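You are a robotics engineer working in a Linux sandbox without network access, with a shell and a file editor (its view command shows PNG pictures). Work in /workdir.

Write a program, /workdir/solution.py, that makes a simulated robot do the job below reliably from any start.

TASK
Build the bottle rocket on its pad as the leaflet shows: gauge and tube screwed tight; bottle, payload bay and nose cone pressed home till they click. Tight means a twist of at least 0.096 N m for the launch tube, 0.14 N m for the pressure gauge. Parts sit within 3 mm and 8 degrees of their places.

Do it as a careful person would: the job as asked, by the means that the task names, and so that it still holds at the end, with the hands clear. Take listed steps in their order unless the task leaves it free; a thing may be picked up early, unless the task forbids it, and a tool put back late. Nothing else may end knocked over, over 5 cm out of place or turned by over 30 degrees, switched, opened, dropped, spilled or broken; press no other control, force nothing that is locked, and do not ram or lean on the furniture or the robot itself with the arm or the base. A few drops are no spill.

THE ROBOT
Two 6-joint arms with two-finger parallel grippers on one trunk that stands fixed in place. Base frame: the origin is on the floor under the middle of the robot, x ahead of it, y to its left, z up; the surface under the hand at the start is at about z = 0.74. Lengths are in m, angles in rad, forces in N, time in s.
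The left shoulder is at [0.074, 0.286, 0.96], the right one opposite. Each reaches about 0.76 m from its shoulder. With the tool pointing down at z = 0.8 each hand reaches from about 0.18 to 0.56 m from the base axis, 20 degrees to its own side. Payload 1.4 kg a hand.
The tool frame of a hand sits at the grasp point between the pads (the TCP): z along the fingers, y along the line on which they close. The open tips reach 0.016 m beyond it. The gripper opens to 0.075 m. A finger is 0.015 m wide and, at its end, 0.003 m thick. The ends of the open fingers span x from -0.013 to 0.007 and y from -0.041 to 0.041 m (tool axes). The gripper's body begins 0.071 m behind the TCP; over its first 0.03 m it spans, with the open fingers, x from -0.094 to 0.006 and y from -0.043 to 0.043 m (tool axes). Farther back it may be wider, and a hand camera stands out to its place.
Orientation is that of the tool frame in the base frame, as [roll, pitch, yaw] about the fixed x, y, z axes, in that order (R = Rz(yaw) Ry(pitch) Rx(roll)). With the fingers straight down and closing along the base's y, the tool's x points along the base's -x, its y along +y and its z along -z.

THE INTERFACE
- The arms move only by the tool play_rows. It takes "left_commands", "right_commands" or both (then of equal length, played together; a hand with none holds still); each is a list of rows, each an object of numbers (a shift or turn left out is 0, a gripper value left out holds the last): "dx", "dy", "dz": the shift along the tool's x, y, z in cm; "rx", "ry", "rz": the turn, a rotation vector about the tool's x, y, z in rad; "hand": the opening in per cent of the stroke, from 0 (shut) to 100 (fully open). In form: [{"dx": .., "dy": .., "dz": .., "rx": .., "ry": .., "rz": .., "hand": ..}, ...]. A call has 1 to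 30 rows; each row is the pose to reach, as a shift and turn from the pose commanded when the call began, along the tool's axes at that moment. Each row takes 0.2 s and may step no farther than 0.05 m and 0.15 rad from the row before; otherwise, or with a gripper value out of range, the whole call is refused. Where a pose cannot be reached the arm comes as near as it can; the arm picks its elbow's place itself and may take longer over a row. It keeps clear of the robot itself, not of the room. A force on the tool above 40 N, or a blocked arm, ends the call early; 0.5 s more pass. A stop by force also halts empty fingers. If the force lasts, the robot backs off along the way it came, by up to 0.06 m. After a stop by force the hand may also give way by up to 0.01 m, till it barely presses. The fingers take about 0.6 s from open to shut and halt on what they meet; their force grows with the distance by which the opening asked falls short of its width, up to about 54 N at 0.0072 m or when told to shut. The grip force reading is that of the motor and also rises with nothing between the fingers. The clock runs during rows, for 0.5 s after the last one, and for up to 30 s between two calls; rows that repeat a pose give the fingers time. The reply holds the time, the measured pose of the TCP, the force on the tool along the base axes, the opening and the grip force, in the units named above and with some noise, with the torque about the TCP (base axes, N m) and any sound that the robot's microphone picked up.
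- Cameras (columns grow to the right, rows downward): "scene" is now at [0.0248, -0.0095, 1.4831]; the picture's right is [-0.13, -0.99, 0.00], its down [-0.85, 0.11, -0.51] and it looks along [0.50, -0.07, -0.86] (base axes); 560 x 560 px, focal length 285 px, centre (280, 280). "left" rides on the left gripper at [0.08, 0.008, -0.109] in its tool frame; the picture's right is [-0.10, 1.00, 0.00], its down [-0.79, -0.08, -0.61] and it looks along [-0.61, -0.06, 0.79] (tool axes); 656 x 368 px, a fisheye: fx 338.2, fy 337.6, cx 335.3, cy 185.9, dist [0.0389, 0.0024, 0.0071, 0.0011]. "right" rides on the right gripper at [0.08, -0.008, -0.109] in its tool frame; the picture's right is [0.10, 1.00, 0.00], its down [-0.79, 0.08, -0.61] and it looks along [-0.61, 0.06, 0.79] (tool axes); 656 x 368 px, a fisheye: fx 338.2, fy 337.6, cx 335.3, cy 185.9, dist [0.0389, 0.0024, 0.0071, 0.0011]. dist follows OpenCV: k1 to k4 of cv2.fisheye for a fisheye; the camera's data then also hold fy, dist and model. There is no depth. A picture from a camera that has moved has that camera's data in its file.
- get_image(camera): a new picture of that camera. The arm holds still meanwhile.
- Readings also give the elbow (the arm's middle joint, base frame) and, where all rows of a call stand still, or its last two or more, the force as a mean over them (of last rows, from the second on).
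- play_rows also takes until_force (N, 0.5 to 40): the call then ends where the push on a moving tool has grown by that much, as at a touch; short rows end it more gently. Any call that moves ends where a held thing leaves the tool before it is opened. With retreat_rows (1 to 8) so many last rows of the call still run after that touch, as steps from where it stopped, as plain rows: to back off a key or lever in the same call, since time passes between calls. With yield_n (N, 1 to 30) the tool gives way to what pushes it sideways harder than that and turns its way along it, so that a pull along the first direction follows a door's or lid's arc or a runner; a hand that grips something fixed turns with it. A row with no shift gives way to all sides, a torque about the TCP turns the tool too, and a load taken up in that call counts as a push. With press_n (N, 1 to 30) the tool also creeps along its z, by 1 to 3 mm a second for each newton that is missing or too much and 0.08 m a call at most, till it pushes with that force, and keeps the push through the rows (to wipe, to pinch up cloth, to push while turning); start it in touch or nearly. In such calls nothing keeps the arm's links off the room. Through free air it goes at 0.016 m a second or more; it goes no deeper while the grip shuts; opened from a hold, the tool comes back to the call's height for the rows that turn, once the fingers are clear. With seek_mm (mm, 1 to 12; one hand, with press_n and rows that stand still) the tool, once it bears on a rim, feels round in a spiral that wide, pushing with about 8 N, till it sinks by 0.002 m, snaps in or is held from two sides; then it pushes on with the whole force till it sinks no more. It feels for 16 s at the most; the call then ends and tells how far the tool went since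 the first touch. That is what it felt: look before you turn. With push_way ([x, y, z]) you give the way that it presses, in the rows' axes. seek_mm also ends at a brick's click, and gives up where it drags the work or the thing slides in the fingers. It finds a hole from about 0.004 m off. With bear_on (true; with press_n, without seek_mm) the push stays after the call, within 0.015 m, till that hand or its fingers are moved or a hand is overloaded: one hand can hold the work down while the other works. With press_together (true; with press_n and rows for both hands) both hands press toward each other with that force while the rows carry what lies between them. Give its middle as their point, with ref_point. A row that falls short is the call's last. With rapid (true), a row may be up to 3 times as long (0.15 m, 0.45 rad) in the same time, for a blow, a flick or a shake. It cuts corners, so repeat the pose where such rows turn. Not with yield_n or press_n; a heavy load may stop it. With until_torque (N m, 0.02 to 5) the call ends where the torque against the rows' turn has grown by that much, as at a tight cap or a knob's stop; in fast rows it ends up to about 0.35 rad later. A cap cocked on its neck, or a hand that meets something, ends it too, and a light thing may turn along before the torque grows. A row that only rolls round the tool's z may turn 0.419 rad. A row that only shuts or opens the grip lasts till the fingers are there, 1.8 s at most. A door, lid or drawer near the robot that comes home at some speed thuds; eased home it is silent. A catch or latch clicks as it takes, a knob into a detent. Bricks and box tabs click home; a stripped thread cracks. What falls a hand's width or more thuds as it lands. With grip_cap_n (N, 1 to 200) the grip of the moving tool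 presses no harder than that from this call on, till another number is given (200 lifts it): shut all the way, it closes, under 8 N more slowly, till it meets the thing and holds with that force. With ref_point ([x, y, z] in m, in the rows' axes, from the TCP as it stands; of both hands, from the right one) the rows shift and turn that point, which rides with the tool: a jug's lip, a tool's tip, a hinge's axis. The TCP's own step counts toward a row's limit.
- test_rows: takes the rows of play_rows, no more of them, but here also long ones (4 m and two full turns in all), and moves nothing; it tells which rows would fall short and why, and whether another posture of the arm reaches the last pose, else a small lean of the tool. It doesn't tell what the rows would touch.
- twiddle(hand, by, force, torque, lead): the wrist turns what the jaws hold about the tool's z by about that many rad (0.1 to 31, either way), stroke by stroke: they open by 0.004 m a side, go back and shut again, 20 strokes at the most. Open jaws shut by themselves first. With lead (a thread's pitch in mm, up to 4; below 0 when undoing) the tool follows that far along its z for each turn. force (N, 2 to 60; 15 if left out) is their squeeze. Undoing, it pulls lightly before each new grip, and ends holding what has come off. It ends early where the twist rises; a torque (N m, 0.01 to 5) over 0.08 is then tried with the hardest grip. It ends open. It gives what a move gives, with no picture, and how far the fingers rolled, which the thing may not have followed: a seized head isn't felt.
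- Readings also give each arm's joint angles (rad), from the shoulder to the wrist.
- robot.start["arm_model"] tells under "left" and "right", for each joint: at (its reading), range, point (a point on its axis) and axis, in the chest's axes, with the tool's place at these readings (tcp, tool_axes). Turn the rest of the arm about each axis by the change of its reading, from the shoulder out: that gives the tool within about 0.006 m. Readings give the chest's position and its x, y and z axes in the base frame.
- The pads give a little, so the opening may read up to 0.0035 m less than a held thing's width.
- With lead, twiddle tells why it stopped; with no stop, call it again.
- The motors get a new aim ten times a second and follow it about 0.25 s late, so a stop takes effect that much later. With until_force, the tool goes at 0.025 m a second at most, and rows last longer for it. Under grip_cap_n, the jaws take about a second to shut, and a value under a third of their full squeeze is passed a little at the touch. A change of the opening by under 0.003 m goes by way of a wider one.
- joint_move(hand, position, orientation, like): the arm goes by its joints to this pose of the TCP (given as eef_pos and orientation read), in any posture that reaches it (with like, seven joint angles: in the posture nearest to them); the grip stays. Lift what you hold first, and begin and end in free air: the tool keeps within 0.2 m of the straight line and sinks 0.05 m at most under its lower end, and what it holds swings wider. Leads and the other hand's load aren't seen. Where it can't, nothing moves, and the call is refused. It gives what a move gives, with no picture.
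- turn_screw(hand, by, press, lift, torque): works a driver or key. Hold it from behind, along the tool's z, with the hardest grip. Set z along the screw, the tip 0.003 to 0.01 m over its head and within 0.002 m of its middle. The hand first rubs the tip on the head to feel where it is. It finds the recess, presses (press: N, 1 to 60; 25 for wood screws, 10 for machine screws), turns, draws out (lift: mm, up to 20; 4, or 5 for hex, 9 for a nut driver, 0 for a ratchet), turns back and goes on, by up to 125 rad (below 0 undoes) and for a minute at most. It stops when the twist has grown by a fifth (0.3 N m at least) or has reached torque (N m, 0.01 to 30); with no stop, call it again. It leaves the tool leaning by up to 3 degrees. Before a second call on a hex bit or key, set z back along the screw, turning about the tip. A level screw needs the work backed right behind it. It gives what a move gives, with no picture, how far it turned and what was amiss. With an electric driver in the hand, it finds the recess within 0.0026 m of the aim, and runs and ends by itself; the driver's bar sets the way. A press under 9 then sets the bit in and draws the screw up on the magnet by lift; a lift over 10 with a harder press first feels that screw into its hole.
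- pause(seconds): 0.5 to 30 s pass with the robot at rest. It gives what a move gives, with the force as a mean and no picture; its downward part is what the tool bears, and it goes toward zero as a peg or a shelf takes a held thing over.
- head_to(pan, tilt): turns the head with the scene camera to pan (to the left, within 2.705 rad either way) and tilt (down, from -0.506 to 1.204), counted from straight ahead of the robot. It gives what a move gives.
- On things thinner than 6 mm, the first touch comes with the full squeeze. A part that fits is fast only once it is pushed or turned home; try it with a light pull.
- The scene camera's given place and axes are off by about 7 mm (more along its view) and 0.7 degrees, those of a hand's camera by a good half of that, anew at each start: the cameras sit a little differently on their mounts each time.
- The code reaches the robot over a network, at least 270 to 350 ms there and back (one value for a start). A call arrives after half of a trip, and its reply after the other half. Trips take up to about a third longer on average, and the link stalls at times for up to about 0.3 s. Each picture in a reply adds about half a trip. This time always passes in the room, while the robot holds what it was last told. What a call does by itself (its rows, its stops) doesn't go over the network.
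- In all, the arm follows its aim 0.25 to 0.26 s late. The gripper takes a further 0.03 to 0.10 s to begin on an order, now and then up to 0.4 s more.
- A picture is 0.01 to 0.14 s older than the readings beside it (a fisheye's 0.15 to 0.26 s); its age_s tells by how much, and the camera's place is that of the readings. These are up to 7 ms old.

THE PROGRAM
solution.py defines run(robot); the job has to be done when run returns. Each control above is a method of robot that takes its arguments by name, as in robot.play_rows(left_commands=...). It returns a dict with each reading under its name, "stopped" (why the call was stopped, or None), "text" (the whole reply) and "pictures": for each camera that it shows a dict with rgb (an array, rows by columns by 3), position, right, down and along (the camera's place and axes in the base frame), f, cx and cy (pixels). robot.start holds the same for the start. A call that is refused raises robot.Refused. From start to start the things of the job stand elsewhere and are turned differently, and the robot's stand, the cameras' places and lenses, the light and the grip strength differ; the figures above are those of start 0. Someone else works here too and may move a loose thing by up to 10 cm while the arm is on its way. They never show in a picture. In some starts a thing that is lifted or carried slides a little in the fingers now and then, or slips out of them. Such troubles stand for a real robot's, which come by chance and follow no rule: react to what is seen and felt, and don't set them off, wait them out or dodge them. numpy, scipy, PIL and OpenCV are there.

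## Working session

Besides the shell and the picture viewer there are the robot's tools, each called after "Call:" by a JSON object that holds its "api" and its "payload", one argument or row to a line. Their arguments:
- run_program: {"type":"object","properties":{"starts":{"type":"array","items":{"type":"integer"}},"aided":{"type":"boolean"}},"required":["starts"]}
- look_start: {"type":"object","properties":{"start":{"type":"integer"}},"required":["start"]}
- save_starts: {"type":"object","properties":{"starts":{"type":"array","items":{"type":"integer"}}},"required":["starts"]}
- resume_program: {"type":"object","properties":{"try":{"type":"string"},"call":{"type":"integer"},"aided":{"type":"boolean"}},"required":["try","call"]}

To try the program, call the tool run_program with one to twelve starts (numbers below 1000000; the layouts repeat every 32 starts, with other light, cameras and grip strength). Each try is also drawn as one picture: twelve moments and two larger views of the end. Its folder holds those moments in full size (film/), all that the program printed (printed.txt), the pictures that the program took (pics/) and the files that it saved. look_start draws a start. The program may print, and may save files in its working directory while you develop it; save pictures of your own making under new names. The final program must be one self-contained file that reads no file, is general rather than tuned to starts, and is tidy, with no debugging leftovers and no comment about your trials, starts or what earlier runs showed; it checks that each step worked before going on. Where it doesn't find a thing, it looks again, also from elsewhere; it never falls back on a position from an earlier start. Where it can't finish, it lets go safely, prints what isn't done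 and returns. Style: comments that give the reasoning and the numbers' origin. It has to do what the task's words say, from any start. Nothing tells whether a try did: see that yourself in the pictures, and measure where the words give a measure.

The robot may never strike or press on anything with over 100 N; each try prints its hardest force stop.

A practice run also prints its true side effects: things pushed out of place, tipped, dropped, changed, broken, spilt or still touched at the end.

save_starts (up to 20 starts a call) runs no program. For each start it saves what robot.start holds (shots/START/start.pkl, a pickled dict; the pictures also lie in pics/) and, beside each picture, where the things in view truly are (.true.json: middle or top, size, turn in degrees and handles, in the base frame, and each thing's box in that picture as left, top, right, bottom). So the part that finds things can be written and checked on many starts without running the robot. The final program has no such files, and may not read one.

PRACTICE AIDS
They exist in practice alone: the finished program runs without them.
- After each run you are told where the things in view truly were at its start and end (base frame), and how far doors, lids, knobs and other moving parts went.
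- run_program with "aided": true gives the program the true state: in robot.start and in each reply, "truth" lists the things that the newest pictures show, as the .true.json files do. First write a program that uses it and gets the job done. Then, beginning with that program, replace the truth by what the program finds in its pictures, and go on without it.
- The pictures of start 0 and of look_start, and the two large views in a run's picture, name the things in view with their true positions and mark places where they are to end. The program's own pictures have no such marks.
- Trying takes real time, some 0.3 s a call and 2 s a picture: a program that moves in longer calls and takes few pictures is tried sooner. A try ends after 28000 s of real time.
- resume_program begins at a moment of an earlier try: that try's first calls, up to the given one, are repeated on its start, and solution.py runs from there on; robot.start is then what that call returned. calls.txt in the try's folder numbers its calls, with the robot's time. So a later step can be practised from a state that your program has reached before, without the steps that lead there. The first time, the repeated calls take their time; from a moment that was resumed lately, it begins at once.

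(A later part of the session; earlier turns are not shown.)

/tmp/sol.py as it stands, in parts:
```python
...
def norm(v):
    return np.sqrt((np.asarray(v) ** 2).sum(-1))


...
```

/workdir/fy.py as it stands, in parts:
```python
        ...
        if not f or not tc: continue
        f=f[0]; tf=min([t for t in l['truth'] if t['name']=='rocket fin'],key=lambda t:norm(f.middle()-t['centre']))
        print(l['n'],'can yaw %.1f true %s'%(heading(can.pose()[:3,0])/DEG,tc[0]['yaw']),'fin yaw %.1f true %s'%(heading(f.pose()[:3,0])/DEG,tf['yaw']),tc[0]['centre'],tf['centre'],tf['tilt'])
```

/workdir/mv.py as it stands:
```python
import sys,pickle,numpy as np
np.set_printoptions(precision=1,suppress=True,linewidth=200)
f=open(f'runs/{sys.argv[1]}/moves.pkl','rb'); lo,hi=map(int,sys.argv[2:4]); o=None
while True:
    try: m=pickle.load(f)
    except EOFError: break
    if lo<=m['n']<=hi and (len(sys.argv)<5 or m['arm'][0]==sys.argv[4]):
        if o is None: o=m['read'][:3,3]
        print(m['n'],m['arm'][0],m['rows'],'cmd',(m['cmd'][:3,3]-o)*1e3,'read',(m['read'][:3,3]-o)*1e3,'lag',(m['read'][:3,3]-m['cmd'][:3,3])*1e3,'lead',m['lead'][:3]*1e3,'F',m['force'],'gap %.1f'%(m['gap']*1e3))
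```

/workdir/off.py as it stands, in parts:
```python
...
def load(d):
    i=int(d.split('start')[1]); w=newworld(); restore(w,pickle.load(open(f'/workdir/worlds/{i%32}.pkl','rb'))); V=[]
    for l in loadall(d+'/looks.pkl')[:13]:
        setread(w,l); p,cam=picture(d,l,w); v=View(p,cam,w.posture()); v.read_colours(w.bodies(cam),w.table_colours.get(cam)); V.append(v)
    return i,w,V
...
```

View /workdir/v/a.png

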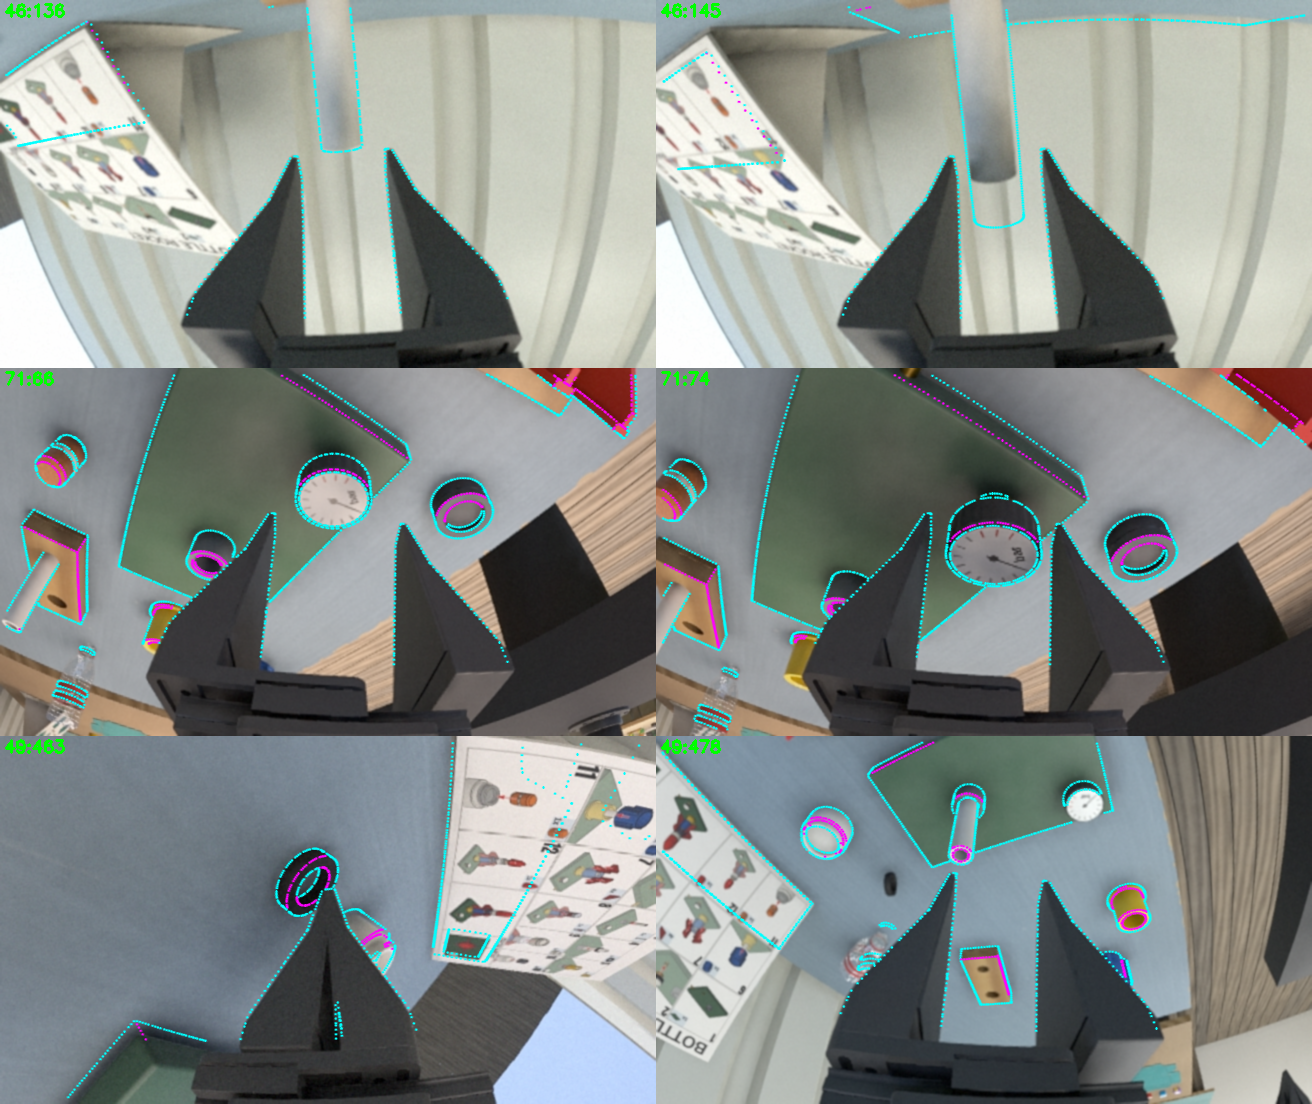

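```bash
cd /workdir && export OMP_NUM_THREADS=1 OPENBLAS_NUM_THREADS=1 && cat > moved.py <<'EOF'
# when things truly moved: moved.py RUN name...
import sys,pickle,numpy as np
f=open(f'runs/{sys.argv[1]}/looks.pkl','rb'); last={}
while True:
    try: l=pickle.load(f)
    except EOFError: break
    for t in l['truth'] or []:
        if any(k in t['name'] for k in sys.argv[2:]) and t['name']!='rocket fin':
            p=last.get(t['name'])
            if p and (np.linalg.norm(np.subtract(p[1],t['centre']))>.004 or abs(p[2]-t['tilt'])>5): print(t['name'],p[0],'->',l['n'],t['centre'],t['yaw'],t['tilt'])
            last[t['name']]=(l['n'],t['centre'],t['tilt'])
EOF
python3 moved.py 034_start46 bottle tube; echo; python3 moved.py 034_start49 bottle seal; sed -n '/=== bottle/,$p' runs/034_start74/log.txt | cut -c1-150 | grep -av "helper" | awk '/ to /{n++; if(n%3)next}1' | head -90
```

```text
rocket bottle 145 -> 147 [0.502, 0.222, 0.766] -143.0 90
launch tube 227 -> 229 [0.746, 0.095, 0.793] -98.0 0

rocket bottle 432 -> 435 [0.806, 0.115, 0.766] 109.0 90
neck seal 441 -> 451 [0.683, -0.006, 0.744] 161.0 0
neck seal 463 -> 473 [0.655, 0.016, 0.757] -116.0 90
[612] === bottle
[612] leg 2.5 left tilt 30 goal
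[615] look l | bottle 0.88 e[ 2.3 -1.   0.6] t0/0
[620] look l | bottle 0.93 e[ 2.3 -1.   0.6] t0/0
[625] gap 50.6
[627] look l | bottle 0.86 e[ 0.6 -0.9  0.6] t2/0
[627] leg 2.5 left tilt 32 goal
[629] look l | bottle 0.64 e[ 0.4 -2.   1. ] t0/2 | tube nan e[ 1.4 -1.9  0.2] t0/0
[632] aligned bottle aside [0. 0. 0.]
[633] look l | bottle 0.59 e[ 0.1 -1.1  1.2] t0/2 | tube nan e[ 1.4 -1.9  0.2] t0/0
[634] look r | bottle 0.57 e[-0.1 -1.   1.2] t0/2 | tube 1.19 e[ 1.3 -1.9  0.2] t0/0
[637] look l | bottle 0.50 e[ 1.4 -1.1  0.3] t0/2 | tube nan e[ 1.3 -1.9  0.2] t0/0
[638]   reconsider bottle 147 29 [44. 41. 39.]
[638] look r | bottle 0.48 e[ 2.8 -2.7  2.2] t1/2 | tube 1.04 e[ 1.3 -1.9  0.2] t0/0
[639]   to 78.5 h 74.6 off [-0.6 -0.2] [0.4 0.2 0.1] F [ 1.4 -0.8  1. ] 
[642]   to 72.5 h 72.6 off [ 2.6 -2.5] [-0.2 -0.4  0.1] F [ 1.9 -1.2  2.3] 
[645]   to 60.5 h 60.6 off [-0.1 -0.7] [-0.1 -0.2  0.1] F [ 0.5 -0.4  1.3] 
[648]   to 36.5 h 38.4 off [-0.2 -1.4] [-0.3 -0.5  0. ] F [-1.   0.9  1.7] 
[651]   to 12.5 h 15.1 off [ 1.2 -1.4] [-0.4 -0.7  0.2] F [ 0.2 -0.2  3.1] 
[654]   >> heard: snap
[654]   to -6.0 h 0.9 off [ 4.2 -4.6] [-1.  -1.2  0.1] F [ 1.5 -0.8  3.4] snap
[656] aligned bottle aside [-0.6  0.5  0. ]
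[657]   reconsider bottle 121 -3 [30. -2. 30. 13. 10.  3.  4.  1. -0.]
[657] look l | bottle 0.31 e[-1.3  1.   2.8] t3/3 | tube nan e[ 1.4 -2.1  0.2] t0/0
[658] look r | bottle 0.30 e[-0.3  0.1  1.4] t2/3 | tube 0.30 e[ 1.5 -2.1  0.2] t0/0
[661] look l | bottle 0.38 e[ 0.2 -0.1  1.5] t0/2 | tube nan e[ 1.4 -2.1  0.1] t0/0
[662]   reconsider bottle 143 24 [34. 32. 26.]
[662] look r | bottle 0.21 e[ 2.9 -2.9  2. ] t1/2 | tube 0.35 e[ 1.5 -2.1  0.1] t0/0
[663]   to 78.5 h 75.9 off [-0.4 -0.5] [ 0.2 -0.   0. ] F [-2.9  2.7 -3.4] snap
[666]   to 72.5 h 71.2 off [-0.2  0.8] [0.1 0.1 0.2] F [-0.1 -1.  -0.8] snap
[669]   to 60.5 h 58.5 off [ 0.7 -0.1] [-0.2  0.1  0.2] F [ 0.  -0.5 -0.2] snap
[672]   to 36.5 h 35.1 off [0.8 0. ] [-0.3 -0.   0.2] F [-0.3 -0.4 -0.3] snap
[675]   to 12.5 h 11.9 off [ 0.5 -0.2] [-0.3 -0.   0.2] F [ 0.4 -0.1 -0.2] snap
[678]   to -2.1 h 1.3 off [ 3.6 -2.3] [-0.7 -0.5  0.2] F [-2.6  2.9  1.6] snap
[681] aligned bottle aside [ 0.1 -1.1  0. ]
[682]   reconsider bottle 124 12 [25. -1. 20.  4.  9.  6.  4. -0.  0.]
[682] look l | bottle 0.30 e[-4.   2.3  6.4] t2/1 | tube nan e[ 1.1 -1.8  0.1] t0/0
[683]   reconsider bottle 137 2 [34. 34.  3. 17. 13.  0.  6.  0.  0.]
[683] look r | bottle 0.35 e[ 1.1 -2.3  2.7] t2/1 | tube 0.30 e[ 1.2 -1.7  0.1] t0/0
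[685]   to 80.5 h 74.6 off [-0.6  0.9] [0.3 0.5 0.2] F [ 1.7 -1.1  0.5] snap
[686]   reconsider bottle 122 -4 [23. -4. 25.  5.  6.  7. -0. -0. -0.]
[686] look l | bottle 0.27 e[-3.7  1.2  5.8] t3/2 | tube nan e[ 1.2 -1.7  0.1] t0/0
[687]   reconsider bottle 138 1 [ 0.  0.  0. 31. 13.  0.  5.  0.  0.]
[687] look r | bottle 0.20 e[ 5.8 -7.4  0.8] t7/2 | tube -0.93 e[ 1.2 -1.8  0.1] t0/0
[687] TROUBLE the tube is not where it was
[690] look l | bottle 0.45 e[ 3.5 -4.2 -3.7] t12/1
[691]   reconsider bottle 145 18 [24. 17. 36.]
[691] look r | bottle 0.29 e[ 5.6 -6.1  1.7] t3/1
[691] === bottle
[691] leg 2.5 left tilt 29 goal
[694] look l | bottle 0.49 e[-1.8 -0.6 -3.3] t7/2 | tube nan e[ 1.3 -1.9  0.1] t0/0
[697] aligned bottle aside [0. 0. 0.]
[698] look l | bottle 0.44 e[-2.7 -0.4 -2.8] t0/9 | tube nan e[ 1.3 -1.9  0.1] t0/0
[699]   reconsider bottle 144 5 [27. 14. 51.  8. 25.  0.  5.  0.  0.]
[699] look r | bottle 0.53 e[ 1.3 -3.2  0.5] t9/9 | tube -0.92 e[ 1.3 -1.9  0.1] t0/0
[699] TROUBLE the tube is not where it was
[702]   reconsider bottle 119 21 [31.  4. 30.]
[702] look l | bottle 0.47 e[-0.4 -1.3  0.4] t12/9
[703] look r | bottle 0.58 e[ 0.2 -1.7  0.8] t10/9
[703] === aside bottle
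[703] leg 2.7 left tilt 32 goal
[706] look l | bottle 0.67 e[ 0.5 -2.2  1. ] t1/1
[708] aligned bottle aside [0. 0. 0.]
[711]   to 3.5 h 3.8 off [-0.1 -0. ] [-0.   0.1 -0.1] F [ 0.1  0.5 -0.7] 
[713]   press h 0.3 off [ 1.5 -0.6 -0.  -0.1 -0.3  0. ] F [-1.2  0.5 -1.5] 
[717] look l | bottle 0.57 e[2.7 0.3 0.5] t0/0
[717] === bottle
[717] leg 2.8 left tilt 30 goal
[719] look l | bottle 0.58 e[2.4 0.2 0.5] t0/0
[724] look l | bottle 0.59 e[ 2.4 -0.5  0.5] t0/0
[727] gap 50.0
[729] look l | bottle 0.56 e[ 1.2 -0.4 -0.6] t3/1
[729] leg 2.6 left tilt 31 goal
[731] look l | bottle 0.66 e[1.2 0.4 0.7] t0/1 | tube nan e[ 1.5 -0.8  0.1] t0/0
[734] aligned bottle aside [0. 0. 0.]
[735] look l | bottle 0.64 e[2.1 0.2 0.5] t0/2 | tube nan e[ 1.5 -0.7  0.1] t0/0
[736] look r | bottle 0.54 e[2.  0.2 0.7] t0/2 | tube 0.29 e[ 1.5 -0.7  0.1] t0/0
[738]   to 80.5 h 77.4 off [-0.1 -0.6] [-0.   0.  -0.2] F [ 1.7 -1.5 -0.3] 
[739] look l | bottle 0.63 e[1.7 0.3 0.5] t0/2 | tube nan e[ 1.5 -0.7  0.1] t0/0
[740] look r | bottle 0.50 e[1.7 0.1 0.5] t0/2 | tube 0.31 e[ 1.4 -0.7  0.1] t0/0
[743]   to 74.5 h 71.6 off [ 0.  -0.1] [-0.1 -0.  -0.2] F [ 2.  -1.4  0.5] 
[746]   to 68.5 h 70.9 off [ 0.  -0.3] [-0.1 -0.1 -0.1] F [0.  0.  2.6] 
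[749] aligned bottle aside [-0.6  0.5  0. ]
[750] look l | bottle 0.62 e[ 1.3 -0.4  0.8] t0/2 | tube nan e[ 1.6 -0.6  0.1] t0/0
[751] look r | bottle 0.63 e[ 1.3 -0.4  0.9] t0/2 | tube 0.40 e[ 1.8 -0.2  0.2] t0/0
[753]   to 80.5 h 77.7 off [0.2 0.6] [ 0.2 -0.   0.1] F [ 1.   0.1 -0.1] 
[754] look l | bottle 0.60 e[ 1.4 -0.7 -0.1] t0/2 | tube nan e[ 1.8 -0.2  0.2] t0/0
[755]   reconsider bottle 147 25 [40. 35. 38.]
[755] look r | bottle 0.47 e[ 1.7 -3.7  1. ] t1/2 | tube 0.49 e[ 1.8 -0.1  0.2] t0/0
[758]   to 74.5 h 71.8 off [0.4 0. ] [ 0.  -0.2  0. ] F [ 0.8 -1.1 -0.9] 
```

```bash
cd /workdir && export OMP_NUM_THREADS=1 OPENBLAS_NUM_THREADS=1 && python3 mv.py 034_start46 130 148 | cut -c1-150; python3 mv.py 034_start49 428 450 | cut -c1-150; grep -a "thud" runs/034_start46/log.txt runs/034_start49/log.txt; cat src/h_space.py
```

```text
130 r 1 cmd [ 0.2  0.7 -0.2] read [0. 0. 0.] lag [-0.2 -0.7  0.2] lead [0.3 0.6 2.8] F [ 0.  -1.5 -0.9] gap 38.7
131 r 2 cmd [ 0.2  0.7 -0.2] read [-0.8 -0.2  0. ] lag [-1.  -0.9  0.2] lead [0.3 0.6 2.8] F [-0.9 -0.1  0.2] gap 55.7
132 r 4 cmd [ 1.  -6.4 42.1] read [-1.4 -4.9 37.8] lag [-2.4  1.5 -4.3] lead [0.3 0.6 2.8] F [-1.1 -0.5 -1.5] gap 55.7
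134 r 23 cmd [-320.  -389.1  214.7] read [-311.4 -392.6  216. ] lag [ 8.6 -3.5  1.3] lead [0. 0. 3.] F [ 1.2 -3.3  1.8] gap 55.7
135 l 25 cmd [228.7 249.2  27.4] read [228.3 248.4  31.5] lag [-0.4 -0.8  4.1] lead [0. 0. 3.] F [-7.4  2.6  1. ] gap 35.8
137 l 1 cmd [228.6 247.5  27. ] read [227.5 247.   30.3] lag [-1.1 -0.5  3.3] lead [0. 0. 3.] F [-1.7 -0.3  0.5] gap 35.8
138 l 1 cmd [229.7 248.1  21.2] read [228.4 247.9  22.3] lag [-1.3 -0.2  1.1] lead [ 1.1  0.5 -2.7] F [-2.4  0.9  0.3] gap 35.8
139 l 2 cmd [255.9 243.5  11.7] read [251.1 242.7   2.7] lag [-4.8 -0.8 -9. ] lead [ 1.1  0.5 -2.7] F [ 0.1 -0.7  0.8] gap 35.8
140 l 4 cmd [270.1 242.7  18.8] read [265.8 242.3   8.5] lag [ -4.3  -0.4 -10.3] lead [4.  1.3 8.3] F [ 1.1 -0.6 -0.5] gap 35.8
141 l 1 cmd [270.3 242.2  20.7] read [272.4 239.5  28.9] lag [ 2.1 -2.7  8.2] lead [ 4.1  0.6 10.2] F [ 1.1 -0.2  0.8] gap 35.8
142 l 2 cmd [266.7 243.6  20.7] read [262.  243.6   4.5] lag [ -4.7   0.  -16.2] lead [ 0.5  2.  10.2] F [ 4.1 -1.1 -1.2] gap 35.8
143 l 1 cmd [269.  242.3  20.7] read [267.  240.5  20. ] lag [-2.  -1.8 -0.7] lead [ 2.9  0.7 10.2] F [ 6.1 -2.1 -2.2] gap 35.8
144 l 1 cmd [268.7 243.1  20.7] read [265.2 242.4  10.6] lag [ -3.5  -0.7 -10.1] lead [ 2.6  1.5 10.2] F [-4.4  1.1 -0.2] gap 35.8
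146 l 29 cmd [-312.4  682.7  206.1] read [-309.   681.4  204. ] lag [ 3.4 -1.3 -2.1] lead [0. 0. 3.] F [2.7 2.1 0.4] gap 35.8
148 r 17 cmd [-62.3  88.6 204. ] read [-62.5  87.1 206.7] lag [-0.2 -1.5  2.7] lead [0. 0. 3.] F [-5.6 -4.1 -4.3] gap 55.7
428 r 1 cmd [ 0.6 -1.1 -3.3] read [0. 0. 0.] lag [-0.6  1.1  3.3] lead [ 0.5 -1.1 -0.8] F [-7.7 -3.2 -0.4] gap 18.2
429 r 1 cmd [ 0.6 -1.1 -3.4] read [0.1 0.1 0.1] lag [-0.5  1.2  3.5] lead [ 0.5 -1.1 -0.8] F [-4.6 -2.1  0.5] gap 18.2
430 r 2 cmd [ 0.6 -1.1 -3.4] read [-1.1  0.8 -0.9] lag [-1.7  1.9  2.5] lead [ 0.5 -1.1 -0.8] F [2.  1.3 1.3] gap 36.2
431 r 4 cmd [ -1.8 -22.1  35.4] read [ -3.8 -21.8  30.2] lag [-2.   0.3 -5.2] lead [ 0.5 -1.1 -0.8] F [ 1.5  0.5 -1. ] gap 36.2
433 r 21 cmd [-326.7 -499.4  155.8] read [-325.4 -499.3  156.1] lag [1.3 0.1 0.3] lead [0. 0. 3.] F [ 2.3 -2.5  2.2] gap 36.2
434 l 29 cmd [217.4  32.1 -72. ] read [219.3  31.9 -67.1] lag [ 1.9 -0.2  4.9] lead [0. 0. 3.] F [-1.2  0.2  1.6] gap 0.0
436 l 1 cmd [216.8  33.4 -71.9] read [217.4  34.1 -72.7] lag [ 0.6  0.7 -0.8] lead [0. 0. 3.] F [-10.9   5.    2.9] gap 0.0
437 l 1 cmd [216.4  32.7 -73.9] read [217.9  31.8 -71.4] lag [ 1.5 -0.9  2.5] lead [-0.5 -0.7  1. ] F [-2.7  0.6  0.8] gap 0.0
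438 l 1 cmd [215.8  33.6 -73.9] read [217.5  31.9 -72.1] lag [ 1.7 -1.7  1.8] lead [-1.1  0.4  1. ] F [ 1.3 -0.7  0.5] gap 0.0
439 l 1 cmd [215.4  34.6 -73.9] read [215.9  34.2 -77.7] lag [ 0.5 -0.4 -3.8] lead [-1.5  1.3  1. ] F [-8.3  3.9  1.9] gap 0.0
440 l 1 cmd [216.1  33.9 -73.9] read [217.5  33.2 -74.1] lag [ 1.4 -0.7 -0.2] lead [-0.8  0.6  1. ] F [-4.3  0.6  0.6] gap 0.0
442 l 1 cmd [215.9  35.1 -83.4] read [217.   34.4 -81.4] lag [ 1.1 -0.7  2. ] lead [-0.8  0.6  1. ] F [-3.9  1.   1.8] gap 0.0
443 l 1 cmd [215.8  34.9 -86.2] read [218.8  33.9 -82.7] lag [ 3.  -1.   3.5] lead [-1.   0.6 -1.8] F [-0.4 -0.7 -0.6] gap 0.0
444 l 1 cmd [214.4  35.  -86.3] read [215.3  35.1 -90. ] lag [ 0.9  0.1 -3.7] lead [-2.4  0.8 -1.8] F [ 1.9 -1.5 -0.5] gap 0.0
445 l 1 cmd [215.5  34.2 -86.3] read [217.9  34.6 -84.8] lag [2.4 0.4 1.5] lead [-1.3  0.1 -1.8] F [ 6.4 -3.7 -1.8] gap 0.0
446 l 1 cmd [214.8  33.7 -86.3] read [217.2  34.1 -86.1] lag [2.4 0.4 0.2] lead [-2.  -0.3 -1.8] F [ 2.2 -1.2 -0.2] gap 0.0
447 l 4 cmd [ 214.8   33.6 -101.3] read [219.6  33.1 -93.1] lag [ 4.8 -0.5  8.2] lead [-2.  -0.3 -1.8] F [-5.7  1.4  2. ] gap 0.0
448 l 11 cmd [ 159.8   58.9 -100.3] read [168.8  55.9 -88.5] lag [ 9.  -3.  11.8] lead [-2.  -0.3 -1.8] F [-2.9  2.   2.2] gap 0.0
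449 l 4 cmd [166.7  55.8 -50.6] read [167.9  55.7 -55.1] lag [ 1.2 -0.1 -4.5] lead [-2.  -0.3 -1.8] F [ 3.7 -2.2 -0.3] gap 0.0
450 l 23 cmd [-315.8  577.4  152.7] read [-318.3  574.8  151.7] lag [-2.5 -2.6 -1. ] lead [0. 0. 3.] F [1.5 2.3 1.7] gap 0.0


# ---------------------------------------------------------------------------
# Keeping clear of things
# ---------------------------------------------------------------------------

ROOMY = 0.035       # clearances are not told apart beyond this
STROKE = 0.075      # the gripper's full opening


def finger_balls():
    """Balls (x, y, z, radius) that fill the finger on the +y side."""
    balls = []
    for z in (13.7, 8, 1, -7, -15, -24, -34, -45, -55):
        front, back, inner, outer, thin = (np.interp(-z, -FINGER[:, 0], c) for c in FINGER.T[1:])
        for share in np.linspace(0, 1, math.ceil((front - back) / (9 - min(z, 0) / 8)) + 1):
            r = (outer + share * (thin - outer) - inner) / 2
            balls.append((front - r + share * (back - front + 2 * r), inner + r, z, r))
    return np.array(balls) * MM


FINGER_BALLS = finger_balls()
# The gripper's body, its motor, the camera and its stalk; all are 4 mm larger than life.
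BODY_BALLS = np.array(
    [(x, y, -84, 22) for x in (-78, -56, -32, -10) for y in (-38, -13, 13, 38)]
    + [(-44, 0, z, 42) for z in (-125, -160)] + [(80, y, -110, 19) for y in (-7, 7)]
    + [(x, 0, -128 + x / 5, 12) for x in (5, 25, 45, 62)]) * MM


def hand_balls(gap, load=np.zeros((0, 4))):
    """The hand's balls and those of its load, for an opening or for each of a stack of openings."""
    balls = np.vstack([BODY_BALLS, load, FINGER_BALLS, FINGER_BALLS * [1, -1, 1, 1]])
    side = np.repeat([0, 0.5, -0.5], [len(BODY_BALLS) + len(load), len(FINGER_BALLS), len(FINGER_BALLS)])
    return balls + np.multiply.outer(gap, np.outer(side, [0, 1, 0, 0]))


def link_balls(points):
    """Balls along the forearm and the wrist."""
    share = np.linspace(0, 1, 6)[:, None]
    line = points[..., 2:3, :] * (1 - share) + points[..., 3:4, :] * share
    line = np.concatenate([line, points[..., 4:5, :]], -2)
    return np.concatenate([line, np.full(line.shape[:-1] + (1,), 0.055)], -1)


def placed(T, balls):
    centres = carry(T, balls[..., :3])
    return np.concatenate([centres, np.broadcast_to(balls[..., 3:], centres.shape[:-1] + (1,))], -1)


def room_between(a, b):
    """The narrowest gap between two sets of balls."""
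    return (cdist(a[:, :3], b[:, :3]) - a[:, 3:] - b[:, 3]).min()


class Space:
    """What one arm has to keep clear of."""

    def __init__(self, world, arm, ignore=(), loaded=False, other_arm=True):
        self.arm = arm
        self.solids = [(inv(t.pose()), t.shape) for t in world.things if t.known()
                       and not any(t.rides_on(n) for n in (*ignore, arm))] + [(np.eye(4), TRUNK)]
        self.load = np.vstack([np.zeros((0, 4))] + [np.pad(carry(t.local, t.shape.skin), ((0, 0), (0, 1)))
                                                    for t in world.things if loaded and t.parent is arm])
        other = world.arms[world.arms[0] is arm]
        self.other = np.vstack([link_balls(other.points), placed(other.tool, BODY_BALLS[::3]),
                                [[*other.tool[:3, 3], 0.05]]]) if other_arm else np.zeros((0, 4))

    def clearance(self, q, gap, grazing=False):
        """How far the arm stays from everything, for each of a stack of joint readings.

        With grazing, the fingertips may come down to the table."""
        points, _, tool = self.arm.chain(q)
        balls = np.concatenate([link_balls(points), placed(tool, hand_balls(gap, self.load))], 1)
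        centres, radii = balls[..., :3].reshape(-1, 3), balls[..., 3].ravel()
        room = centres[:, 2] - radii - TABLE
        if grazing:
            room[(radii < 0.005) & (room > -0.0015)] += 0.01
        room = np.minimum(room, ROOMY)
        for T, shape in self.solids:
            middle = carry(inv(T), shape.centre)
            near = np.flatnonzero(centres[:, 2] - radii < middle[2] + shape.radius + ROOMY)
            near = near[norm(centres[near] - middle) - radii[near] < shape.radius + ROOMY]
            if len(near):
                room[near] = np.minimum(room[near], shape.distance(carry(T, centres[near])) - radii[near])
        room = room.reshape(len(q), -1).min(1)
        # The robot's own guard against meeting itself takes the gripper's body to be 15 mm larger still.
        body = placed(tool, BODY_BALLS).reshape(-1, 4)
        room = np.minimum(room, (TRUNK.distance(body[:, :3]) - body[:, 3] - 0.012).reshape(len(q), -1).min(1))
        coarse = balls[:, ::3]
        if len(self.other):
            apart = norm(coarse[:, :, None, :3] - self.other[:, :3]) - self.other[:, 3] - 0.02
            room = np.minimum(room, (apart.min(2) - coarse[..., 3]).min(1))
        # The arm's own foot is a column 0.05 m in radius under its shoulder.
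        camera = carry(tool, BODY_BALLS[18, :3]) - shoulder(self.arm.side)
        return np.minimum(room, np.where(camera[:, 2] < 0.08, norm(camera[:, :2]) - 0.07, ROOMY))

    def sweep(self, a, b):
        """Joint readings from a to b, close enough together for nothing to slip between them."""
        return np.linspace(a, b, 2 + int(self.length(a, b) / 0.008))

    @staticmethod
    def length(a, b):
        """About how far the hand's farthest point goes; the figures are each joint's lever."""
        return norm((a - b) * [0.5, 0.5, 0.4, 0.24, 0.18, 0.12])

    def stops(self, start, goal):
        """Where a path may turn: above and behind both of its ends, and high over the table."""
        arm, poses = self.arm, []
        for q in (start, goal):
            T = arm.chain(q)[2]
            back, home = -T[:3, 2], -level(q[0])
            poses += [shifted(T, way * far) for far in (0.03, 0.07, 0.13, 0.2)
                      for way in (UP, back, unit(UP + home), unit(UP + 3 * home))]
        for bearing in np.linspace(start[0], goal[0], 3):
            poses += [frame(shoulder(arm.side) + out * level(bearing) + up * UP, pointing(bearing, tilt))
                      for out, up, tilt in ((0.3, 0, 0.1), (0.45, 0.03, 0.55), (0.33, 0.17, 0.5),
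                                            (0.48, 0.17, 0.9))]
        stops = arm.solve(np.array(poses))
        return np.vstack([start, goal, stops[slack(stops) > 0.03]])

    def path(self, goal, gap):
        """The shortest way by some stops that keeps clear, as closely spaced joint readings."""
        stops = self.stops(self.arm.q, goal)
        ends, at_ends = self.arm.chain(stops[:2])[2][:, :3, 3], self.clearance(stops[:2], gap)

        def spare(q, wanted):
            """Near its ends a path can't be asked for more room than the ends have."""
            away = norm(self.arm.chain(q)[2][:, None, :3, 3] - ends)
            asked = at_ends - 0.0015 + wanted * 10 * np.maximum(away - 0.05, 0)
            return self.clearance(q, gap) - np.minimum(wanted, asked.min(1))

        for wanted in (0.025, 0.008):
            cost = self.length(stops[:, None], stops) + 0.03
            bad = spare(stops, wanted) < 0
            cost[bad] = cost[:, bad] = 0
            proved = set()
            for _ in range(120):
                _, before = dijkstra(cost, indices=1, return_predecessors=True)
                if before[0] < 0:
                    break
                route = [0]
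                while route[-1] != 1:
                    route.append(before[route[-1]])
                legs = list(zip(route, route[1:]))
                for i, j in legs:
                    if (i, j) not in proved and spare(self.sweep(stops[i], stops[j]), wanted).min() < 0:
                        cost[i, j] = cost[j, i] = 0
                        break
                    proved.add((i, j))
                else:
                    return np.vstack([self.sweep(stops[i], stops[j])[1:] for i, j in legs])
        raise Trouble(f'no clear way for the {self.arm.name} arm')
```

```bash
cd /workdir && wc -l src/*.py && cat src/a_base.py src/i_arm.py
```

```text
   141 src/a_base.py
   164 src/b_shape.py
   127 src/c_parts.py
    71 src/d_arm_model.py
   188 src/e_world.py
   257 src/f_view.py
   386 src/g_sight.py
   152 src/h_space.py
   111 src/i_arm.py
   366 src/j_plan.py
   145 src/k_scout.py
   292 src/l_hands.py
   343 src/m_job.py
  2743 total
import contextlib
import dataclasses
import functools
import itertools
import math
import operator
from dataclasses import dataclass

import cv2
import numpy as np
from scipy.sparse.csgraph import dijkstra
from scipy.spatial import ConvexHull
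from scipy.spatial.distance import cdist
from scipy.spatial.transform import Rotation

MM = 1e-3
DEG = math.pi / 180
TURN = 2 * math.pi
TABLE = 0.74
UP = np.array([0.0, 0.0, 1.0])


class Trouble(Exception):
    """A step did not go as planned; it may be tried again."""


# ---------------------------------------------------------------------------
# Rigid motions, as 4 x 4 matrices (most helpers take stacks of them too)
# ---------------------------------------------------------------------------

def frame(p=(0, 0, 0), R=np.eye(3)):
    p = np.asarray(p, float)
    T = np.zeros(np.broadcast_shapes(p.shape[:-1], R.shape[:-2]) + (4, 4))
    T[..., :3, :3], T[..., :3, 3], T[..., 3, 3] = R, p, 1
    return T


def rot(w):
    """The rotation matrix of a rotation vector."""
    x, y, z = w
    a = math.sqrt(x * x + y * y + z * z) + 1e-12
    K = np.array([[0, -z, y], [z, 0, -x], [-y, x, 0]]) / a
    return np.eye(3) + math.sin(a) * K + (1 - math.cos(a)) * K @ K


def rot_about(k, a):
    i, j = (k + 1) % 3, (k + 2) % 3
    R = np.zeros(np.shape(a) + (3, 3))
    R[..., k, k] = 1
    R[..., i, i] = R[..., j, j] = np.cos(a)
    R[..., j, i] = np.sin(a)
    R[..., i, j] = -R[..., j, i]
    return R


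rot_x, rot_y, rot_z = (functools.partial(rot_about, k) for k in range(3))


def rotvec(R):
    return Rotation.from_matrix(R[..., :3, :3]).as_rotvec()


def inv(T):
    R = T[..., :3, :3].swapaxes(-1, -2)
    return frame(-(R @ T[..., :3, 3:])[..., 0], R)


def carry(T, points):
    points = np.asarray(points, float)
    if points.ndim == 1:
        return T[..., :3, :3] @ points + T[..., :3, 3]
    return points @ T[..., :3, :3].swapaxes(-1, -2) + T[..., None, :3, 3]


def nudged(T, d):
    """T shifted by d[:3] and turned about its own origin by d[3:], both in the outer axes."""
    return frame(T[..., :3, 3] + d[:3], rot(d[3:]) @ T[..., :3, :3])


def offset(A, B):
    """The d for which nudged(A, d) is B."""
    return np.r_[B[:3, 3] - A[:3, 3], rotvec(B[:3, :3] @ A[:3, :3].T)]


def shifted(T, d):
    return frame(T[..., :3, 3] + d, T[..., :3, :3])


def spun(T, angle):
    """T turned about its own z."""
    return T @ frame(R=rot_z(angle))


def swung(T, centre, R):
    """T turned by R about a point."""
    return frame(centre - R @ centre, R) @ T


def norm(v):
    return np.sqrt((np.asarray(v) ** 2).sum(-1))


def unit(v):
    return v / (norm(v)[..., None] + 1e-12)


def wrap(a, period=TURN):
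    return (a + period / 2) % period - period / 2


def heading(v):
    return np.arctan2(v[..., 1], v[..., 0])


def level(a):
    return np.stack([np.cos(a), np.sin(a), np.zeros_like(a)], -1)


def lean(T):
    return math.acos(np.clip(T[2, 2], -1, 1))


def onto(a, b):
    """The smallest rotation that takes the direction a to b."""
    axis = np.cross(a, b)
    return rot(unit(axis) * math.atan2(norm(axis), np.dot(a, b)))


def twists(axes, points):
    """Columns (shift of the world's origin, turn) of unit turns about the given lines."""
    return np.hstack([np.cross(points, axes), axes]).T


def pose_twists(origin, axes=np.eye(3)):
    """The twists of three shifts along, and three turns about, the columns of axes."""
    return np.hstack([np.vstack([axes, np.zeros((3, 3))]), twists(axes.T, origin)])


def six(*values):
    """Three lengths in mm and three angles in degrees, in m and rad."""
    return np.array(values) * np.repeat([MM, DEG], 3)


# ---------------------------------------------------------------------------
# Moving an arm
# ---------------------------------------------------------------------------

class Arm(ArmModel):
    """The poses given to these methods are where the tool is to be in truth."""

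    def __init__(self, robot, state, name, start):
        super().__init__(state, name, start)
        self.robot = robot
        self.command = self.reading
        self.lead = np.zeros(6)     # what is added to a command, against sag and friction
        self.opening = STROKE
        self.parked = False
        self.stopped, self.heard = None, ''

    def play(self, commands, **options):
        """Play poses as the motors count them. Returns False if that was stopped on the way."""
        self.parked = False
        for first in range(0, len(commands), 30):
            batch = commands[first:first + 30]
            steps = inv(self.command) @ np.array(batch)
            rows = [dict(zip(('dx', 'dy', 'dz', 'rx', 'ry', 'rz', 'hand'),
                             map(float, (*100 * D[:3, 3], *rotvec(D), 100 * self.opening / STROKE))))
                    for D in steps]
            try:
                reply = self.robot.play_rows(**{f'{self.name}_commands': rows}, **options)
            except self.robot.Refused as refusal:
                raise Trouble(f'a move of the {self.name} arm was refused: {refusal}') from None
            self.read(reply)
            self.command = batch[-1]
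            self.heard += str(reply.get('heard') or '')
            self.stopped = reply['stopped'] or ('out of reach' in reply['text'] and 'out of reach')
            if self.stopped:
                self.command = self.reading
                return False
        return True

    def follow(self, q, pace=0.045, hold=0, **options):
        """Go along joint readings, at most pace (one figure, or one for each) in a row's time."""
        poses = np.concatenate([[self.command], nudged(forward(self.side, q)[2], self.lead)])
        steps = inv(poses[:-1]) @ poses[1:]
        pace = np.broadcast_to(pace, len(q))
        # A row may step 0.05 m and 0.15 rad; slow rows turn more slowly too.
        time = np.r_[0, np.cumsum(np.maximum(
            norm(steps[:, :3, 3]) / pace, norm(rotvec(steps)) / np.minimum(0.13, 8 * pace)) + 1e-9)]
        commands = []
        for t in np.linspace(0, time[-1], math.ceil(time[-1]) + 1)[1:]:
            i = min(np.searchsorted(time, t), len(q)) - 1
            share = (t - time[i]) / (time[i + 1] - time[i])
            commands.append(nudged(poses[i], share * offset(poses[i], poses[i + 1])))
        return self.play(commands + commands[-1:] * hold, **options)

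    def reach(self, poses):
        q = self.solve(np.array(poses))
        if slack(q).min() < 0:
            raise Trouble(f'out of the {self.name} arm\'s reach')
        return q

    def line(self, T, pace=0.015):
        """Go straight to T."""
        if not self.follow(self.reach([T]), pace):
            raise Trouble(f'the {self.name} arm was stopped: {self.stopped}')

    def settle(self, T, across=0.001, along=0.002, tries=4, pace=0.015):
        """Go straight to T, and correct until the readings agree: across and along the upright.
        The height is corrected only once, as the fingers may be standing on something."""
        self.line(T, pace)
        for again in range(tries):
            miss = offset(self.tool, T)
            if norm(miss[:2]) < across and (abs(miss[2]) < along or again) and norm(miss[3:]) < 0.012:
                return
            self.trim(T, [0.7, 0.7, 0, 0.7, 0.7, 0.7] if again else [0.9, 0.9, 0.9, 0.7, 0.7, 0.7])
            self.line(T, pace)

    def trim(self, T, share=0.9, point=None):
        """From now on, make up for a share of the tool's miss of T, as it shows at some point."""
        miss = offset(self.tool, T)
        lever = np.zeros(3) if point is None else point - self.tool[:3, 3]
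        miss[:3] += np.cross(miss[3:], lever)
        miss *= share
        miss[:3] -= np.cross(miss[3:], lever)
        self.lead = np.clip(self.lead + miss, -LEAD_LIMIT, LEAD_LIMIT)

    def press(self, T, point, force):
        """With the tool at T, bear down on a point with so many N.

        Each joint is sent as far beyond as its share of the load calls for. A command that merely
        lay lower would also push outward, and cock the part."""
        torques = np.cross(self.axes, point - self.points) @ (-force * UP)
        if not self.follow(self.reach([T]) + torques / STIFFNESS, 0.008, hold=1):
            raise Trouble(f'the {self.name} arm was stopped: {self.stopped}')

    def grip(self, opening, squeeze=None):
        """Bring the fingers to an opening, pressing with no more than a squeeze in N on the way."""
        self.opening = min(opening, STROKE)
        self.play([self.command] * (6 if squeeze else 2), **({'grip_cap_n': squeeze} if squeeze else {}))

    def roll_lag(self):
        """By how much the last joint trails its command, clockwise."""
        return (inverse(self.side, self.command) - self.q)[5]

    def ease(self):
        """Stop pushing against whatever the hand has met."""
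        self.follow(self.q[None], 0.015)


LEAD_LIMIT = six(10, 10, 14, 2, 2, 2)       # more than sag and friction call for
STIFFNESS = np.array([120, 120, 120, 45, 11, 11])   # of the joints, in N m for each rad of lag
```

```bash
cd /workdir && cat src/k_scout.py
```

```text
# ---------------------------------------------------------------------------
# Looking and moving about
# ---------------------------------------------------------------------------

class Scout:
    def __init__(self, robot):
        self.robot = robot
        self.world = World(robot.start, functools.partial(Arm, robot))
        self.arms, self.parts = self.world.arms, self.world.parts

    def look(self, arm, *focus, widely=False):
        picture = self.robot.get_image(camera=arm.name)['pictures'][arm.name]
        return self.world.study(picture, arm.camera, focus, widely)

    def look_closely(self, *focus):
        """Look with each hand that is out over the table. The view from the side has the last word."""
        scores = {}
        for arm in sorted(self.arms, key=lambda arm: arm is not focus[0].parent):
            if not arm.parked:
                self.look(arm, *focus)
                scores.update({t: max(s, scores.get(t, -1)) for t, s in self.world.scores.items()})
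        self.world.scores = scores

    def other(self, arm):
        return self.arms[self.arms[0] is arm]

    def look_from_above(self):
        for arm in self.arms:
            self.park(arm)
        picture = self.robot.get_image(camera='scene')['pictures']['scene']
        self.world.head.local = camera_pose(picture)
        return self.world.study(picture, self.world.head_camera)

    def travel(self, arm, T):
        """Go to T by a clear way, the other arm having made room."""
        self.park(self.other(arm))
        self.move(arm, T)

    def move(self, arm, T):
        space = Space(self.world, arm, loaded=True)
        gap = max(arm.gap, arm.opening)
        q = space.path(arm.reach([T])[0], gap)
        arm.lead = np.array([0, 0, SAG, 0, 0, 0])
        if not arm.follow(q, np.clip(0.005 + 1.2 * space.clearance(q, gap), 0.008, 0.045)):
            raise Trouble(f'the {arm.name} arm was stopped: {arm.stopped}')

    def park(self, arm):
        if not arm.parked and not any(thing.parent is arm for thing in self.world.things):
            self.move(arm, self.post(arm, 65, 0.27, 1.0, 10, 65))
            arm.parked = True

    @staticmethod
    def post(arm, bearing, out, z, tilt, facing):
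        """A pose by bearing and distance from the shoulder; degrees count to the arm's own side."""
        place = shoulder(arm.side) + out * level(arm.side * bearing * DEG)
        return frame([*place[:2], z], pointing(arm.side * facing * DEG, tilt * DEG))

    def lend_an_eye(self, arm, thing, moves):
        """Bring the other hand's camera to where it sees a held thing's foot across the view of
        the holding hand, which tells depth poorly. It leaves room for some moves of that hand."""
        helper, foot = self.other(arm), thing.place()
        way, far, dip, aside, tilt = np.array(list(itertools.product(
            np.arange(0, 360, 15) * DEG, (0.2, 0.25, 0.3, 0.36), np.array([15, 25, 35, 45]) * DEG,
            np.array([-35, 0, 35]) * DEG, np.array([10, 22, 34, 46]) * DEG))).T
        rays = np.cos(dip)[:, None] * level(way) - np.sin(dip)[:, None] * UP
        tools = frame(foot - far[:, None] * rays, pointing(way + aside, tilt)) @ frame(-helper.camera.local[:3, 3])
        x, y, z = np.einsum('nij,ni->jn', (tools @ helper.camera.local)[:, :3, :3], rays)
        across, down = abs(np.arctan2(x, z)) / DEG, np.arctan2(y, z) / DEG
        # The fingers fill the middle of the picture's lower half.
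        shown = (across < 38) & (down > -20) & (down < np.where(across > 26, 8, -9))
        q = helper.solve(tools)
        able = shown & (slack(q) > 0.15)
        rays, far, tools, q = rays[able], far[able], tools[able], q[able]
        if not len(q):
            return
        space = Space(self.world, helper)
        space.other = np.vstack([space.other + [*move, 0] for move in (np.zeros(3), *moves)])
        worth = norm(np.cross(rays, unit(foot - arm.camera.place()))) / (far + 0.1)
        bodies = arm.bodies(helper.camera) + [(t.shape, t.pose(), t) for t in self.world.things
                                              if t.known() and t is not thing]
        points, best = carry(thing.pose(), thing.shape.skin), []
        for i in np.argsort(-worth):
            if len(best) < 25 and space.clearance(q[i:i + 1], helper.gap)[0] > 0.025:
                eye = (tools[i] @ helper.camera.local)[:3, 3]
                hidden = cast(bodies, eye, unit(points - eye))[0] < norm(points - eye) - 0.003
                best.append((worth[i] * (1 - hidden.mean()), i))
        for worth, i in sorted(best)[:-4:-1]:
            with contextlib.suppress(Trouble):
                note(f'helper worth {worth:.1f} far {far[i]}') #DEV
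                return self.move(helper, tools[i])

    def survey(self):
        """Find everything. Seeing the same things from many postures also tells the arms' errors."""
        world = self.world
        self.polls = {} #DEV
        self.robot.head_to(pan=0, tilt=0.95)
        views = [self.look_from_above()]
        for arm, post in itertools.product(self.arms, SURVEY):
            for kind in LANDMARKS:
                if not self.parts[kind].found:
                    world.find(self.parts[kind], views[-1:], SURE, fallen=False)
            self.travel(arm, self.post(arm, *post))
            views.append(self.look(arm, widely=True))
        # What shows surely is placed first, so that no doubtful thing can take its place.
        things = [self.parts[kind] for kind in TELLTALES if kind not in ('tube', 'fin')]
        for needed, fallen in (SURE, False), (SEEN, True), (SEEN / 2, False):
            for thing in things:
                if needed == SURE or not thing.found:
                    world.find(thing, views, needed, fallen)
                    self.polls[thing.kind] = world.polls #DEV

    def seek(self, thing):
        """Find a thing, if it has been lost sight of: from above, then from ever more sides.
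        Whatever else is missing is sought along with it."""
        if thing.known():
            return
        note(f'=== seek {thing.kind}') #DEV
        views = [self.look_from_above()]
        last = thing.last_place if thing.last_place is not None else self.parts['pad'].place()
        posts = sorted(((arm, self.post(arm, *post)) for arm in self.arms for post in SURVEY),
                       key=lambda p: norm(carry(p[1], [-0.08, 0, 0.2]) - last))
        for arm, T in posts:
            try:
                self.travel(arm, shifted(T, 0.02 * UP))
            except Trouble:
                continue
            views.append(self.look(arm))
            # After setbacks it may be a look-alike that is found first, so more views are waited for.
            if len(views) % 2 == 0 or len(views) < 2 * min(self.world.setbacks, 5):
                continue
            for lost in self.world.things:
                if not lost.found and lost.kind != 'rocket':
                    self.world.find(lost, views, np.interp(len(views), (3, 9, 13), (SURE, SEEN, 0.7 * SEEN)))
                    note('  find', lost.kind, self.world.polls, lost.parent and lost.parent.kind) #DEV
            if thing.known():
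                return
        raise Trouble(f'the {thing.kind} is not to be seen')


SAG = 0.003
LANDMARKS = ('pad', 'rack', 'stand', 'can', 'collar', 'nose')
SURVEY = [(45, 0.2, 0.97, 0, 20), (15, 0.38, 0.97, 4, -60), (-30, 0.43, 0.97, 12, -55),
          (0, 0.36, 1.0, 28, -5), (-15, 0.32, 0.97, 0, 10), (-45, 0.2, 0.97, 0, 5)]
```

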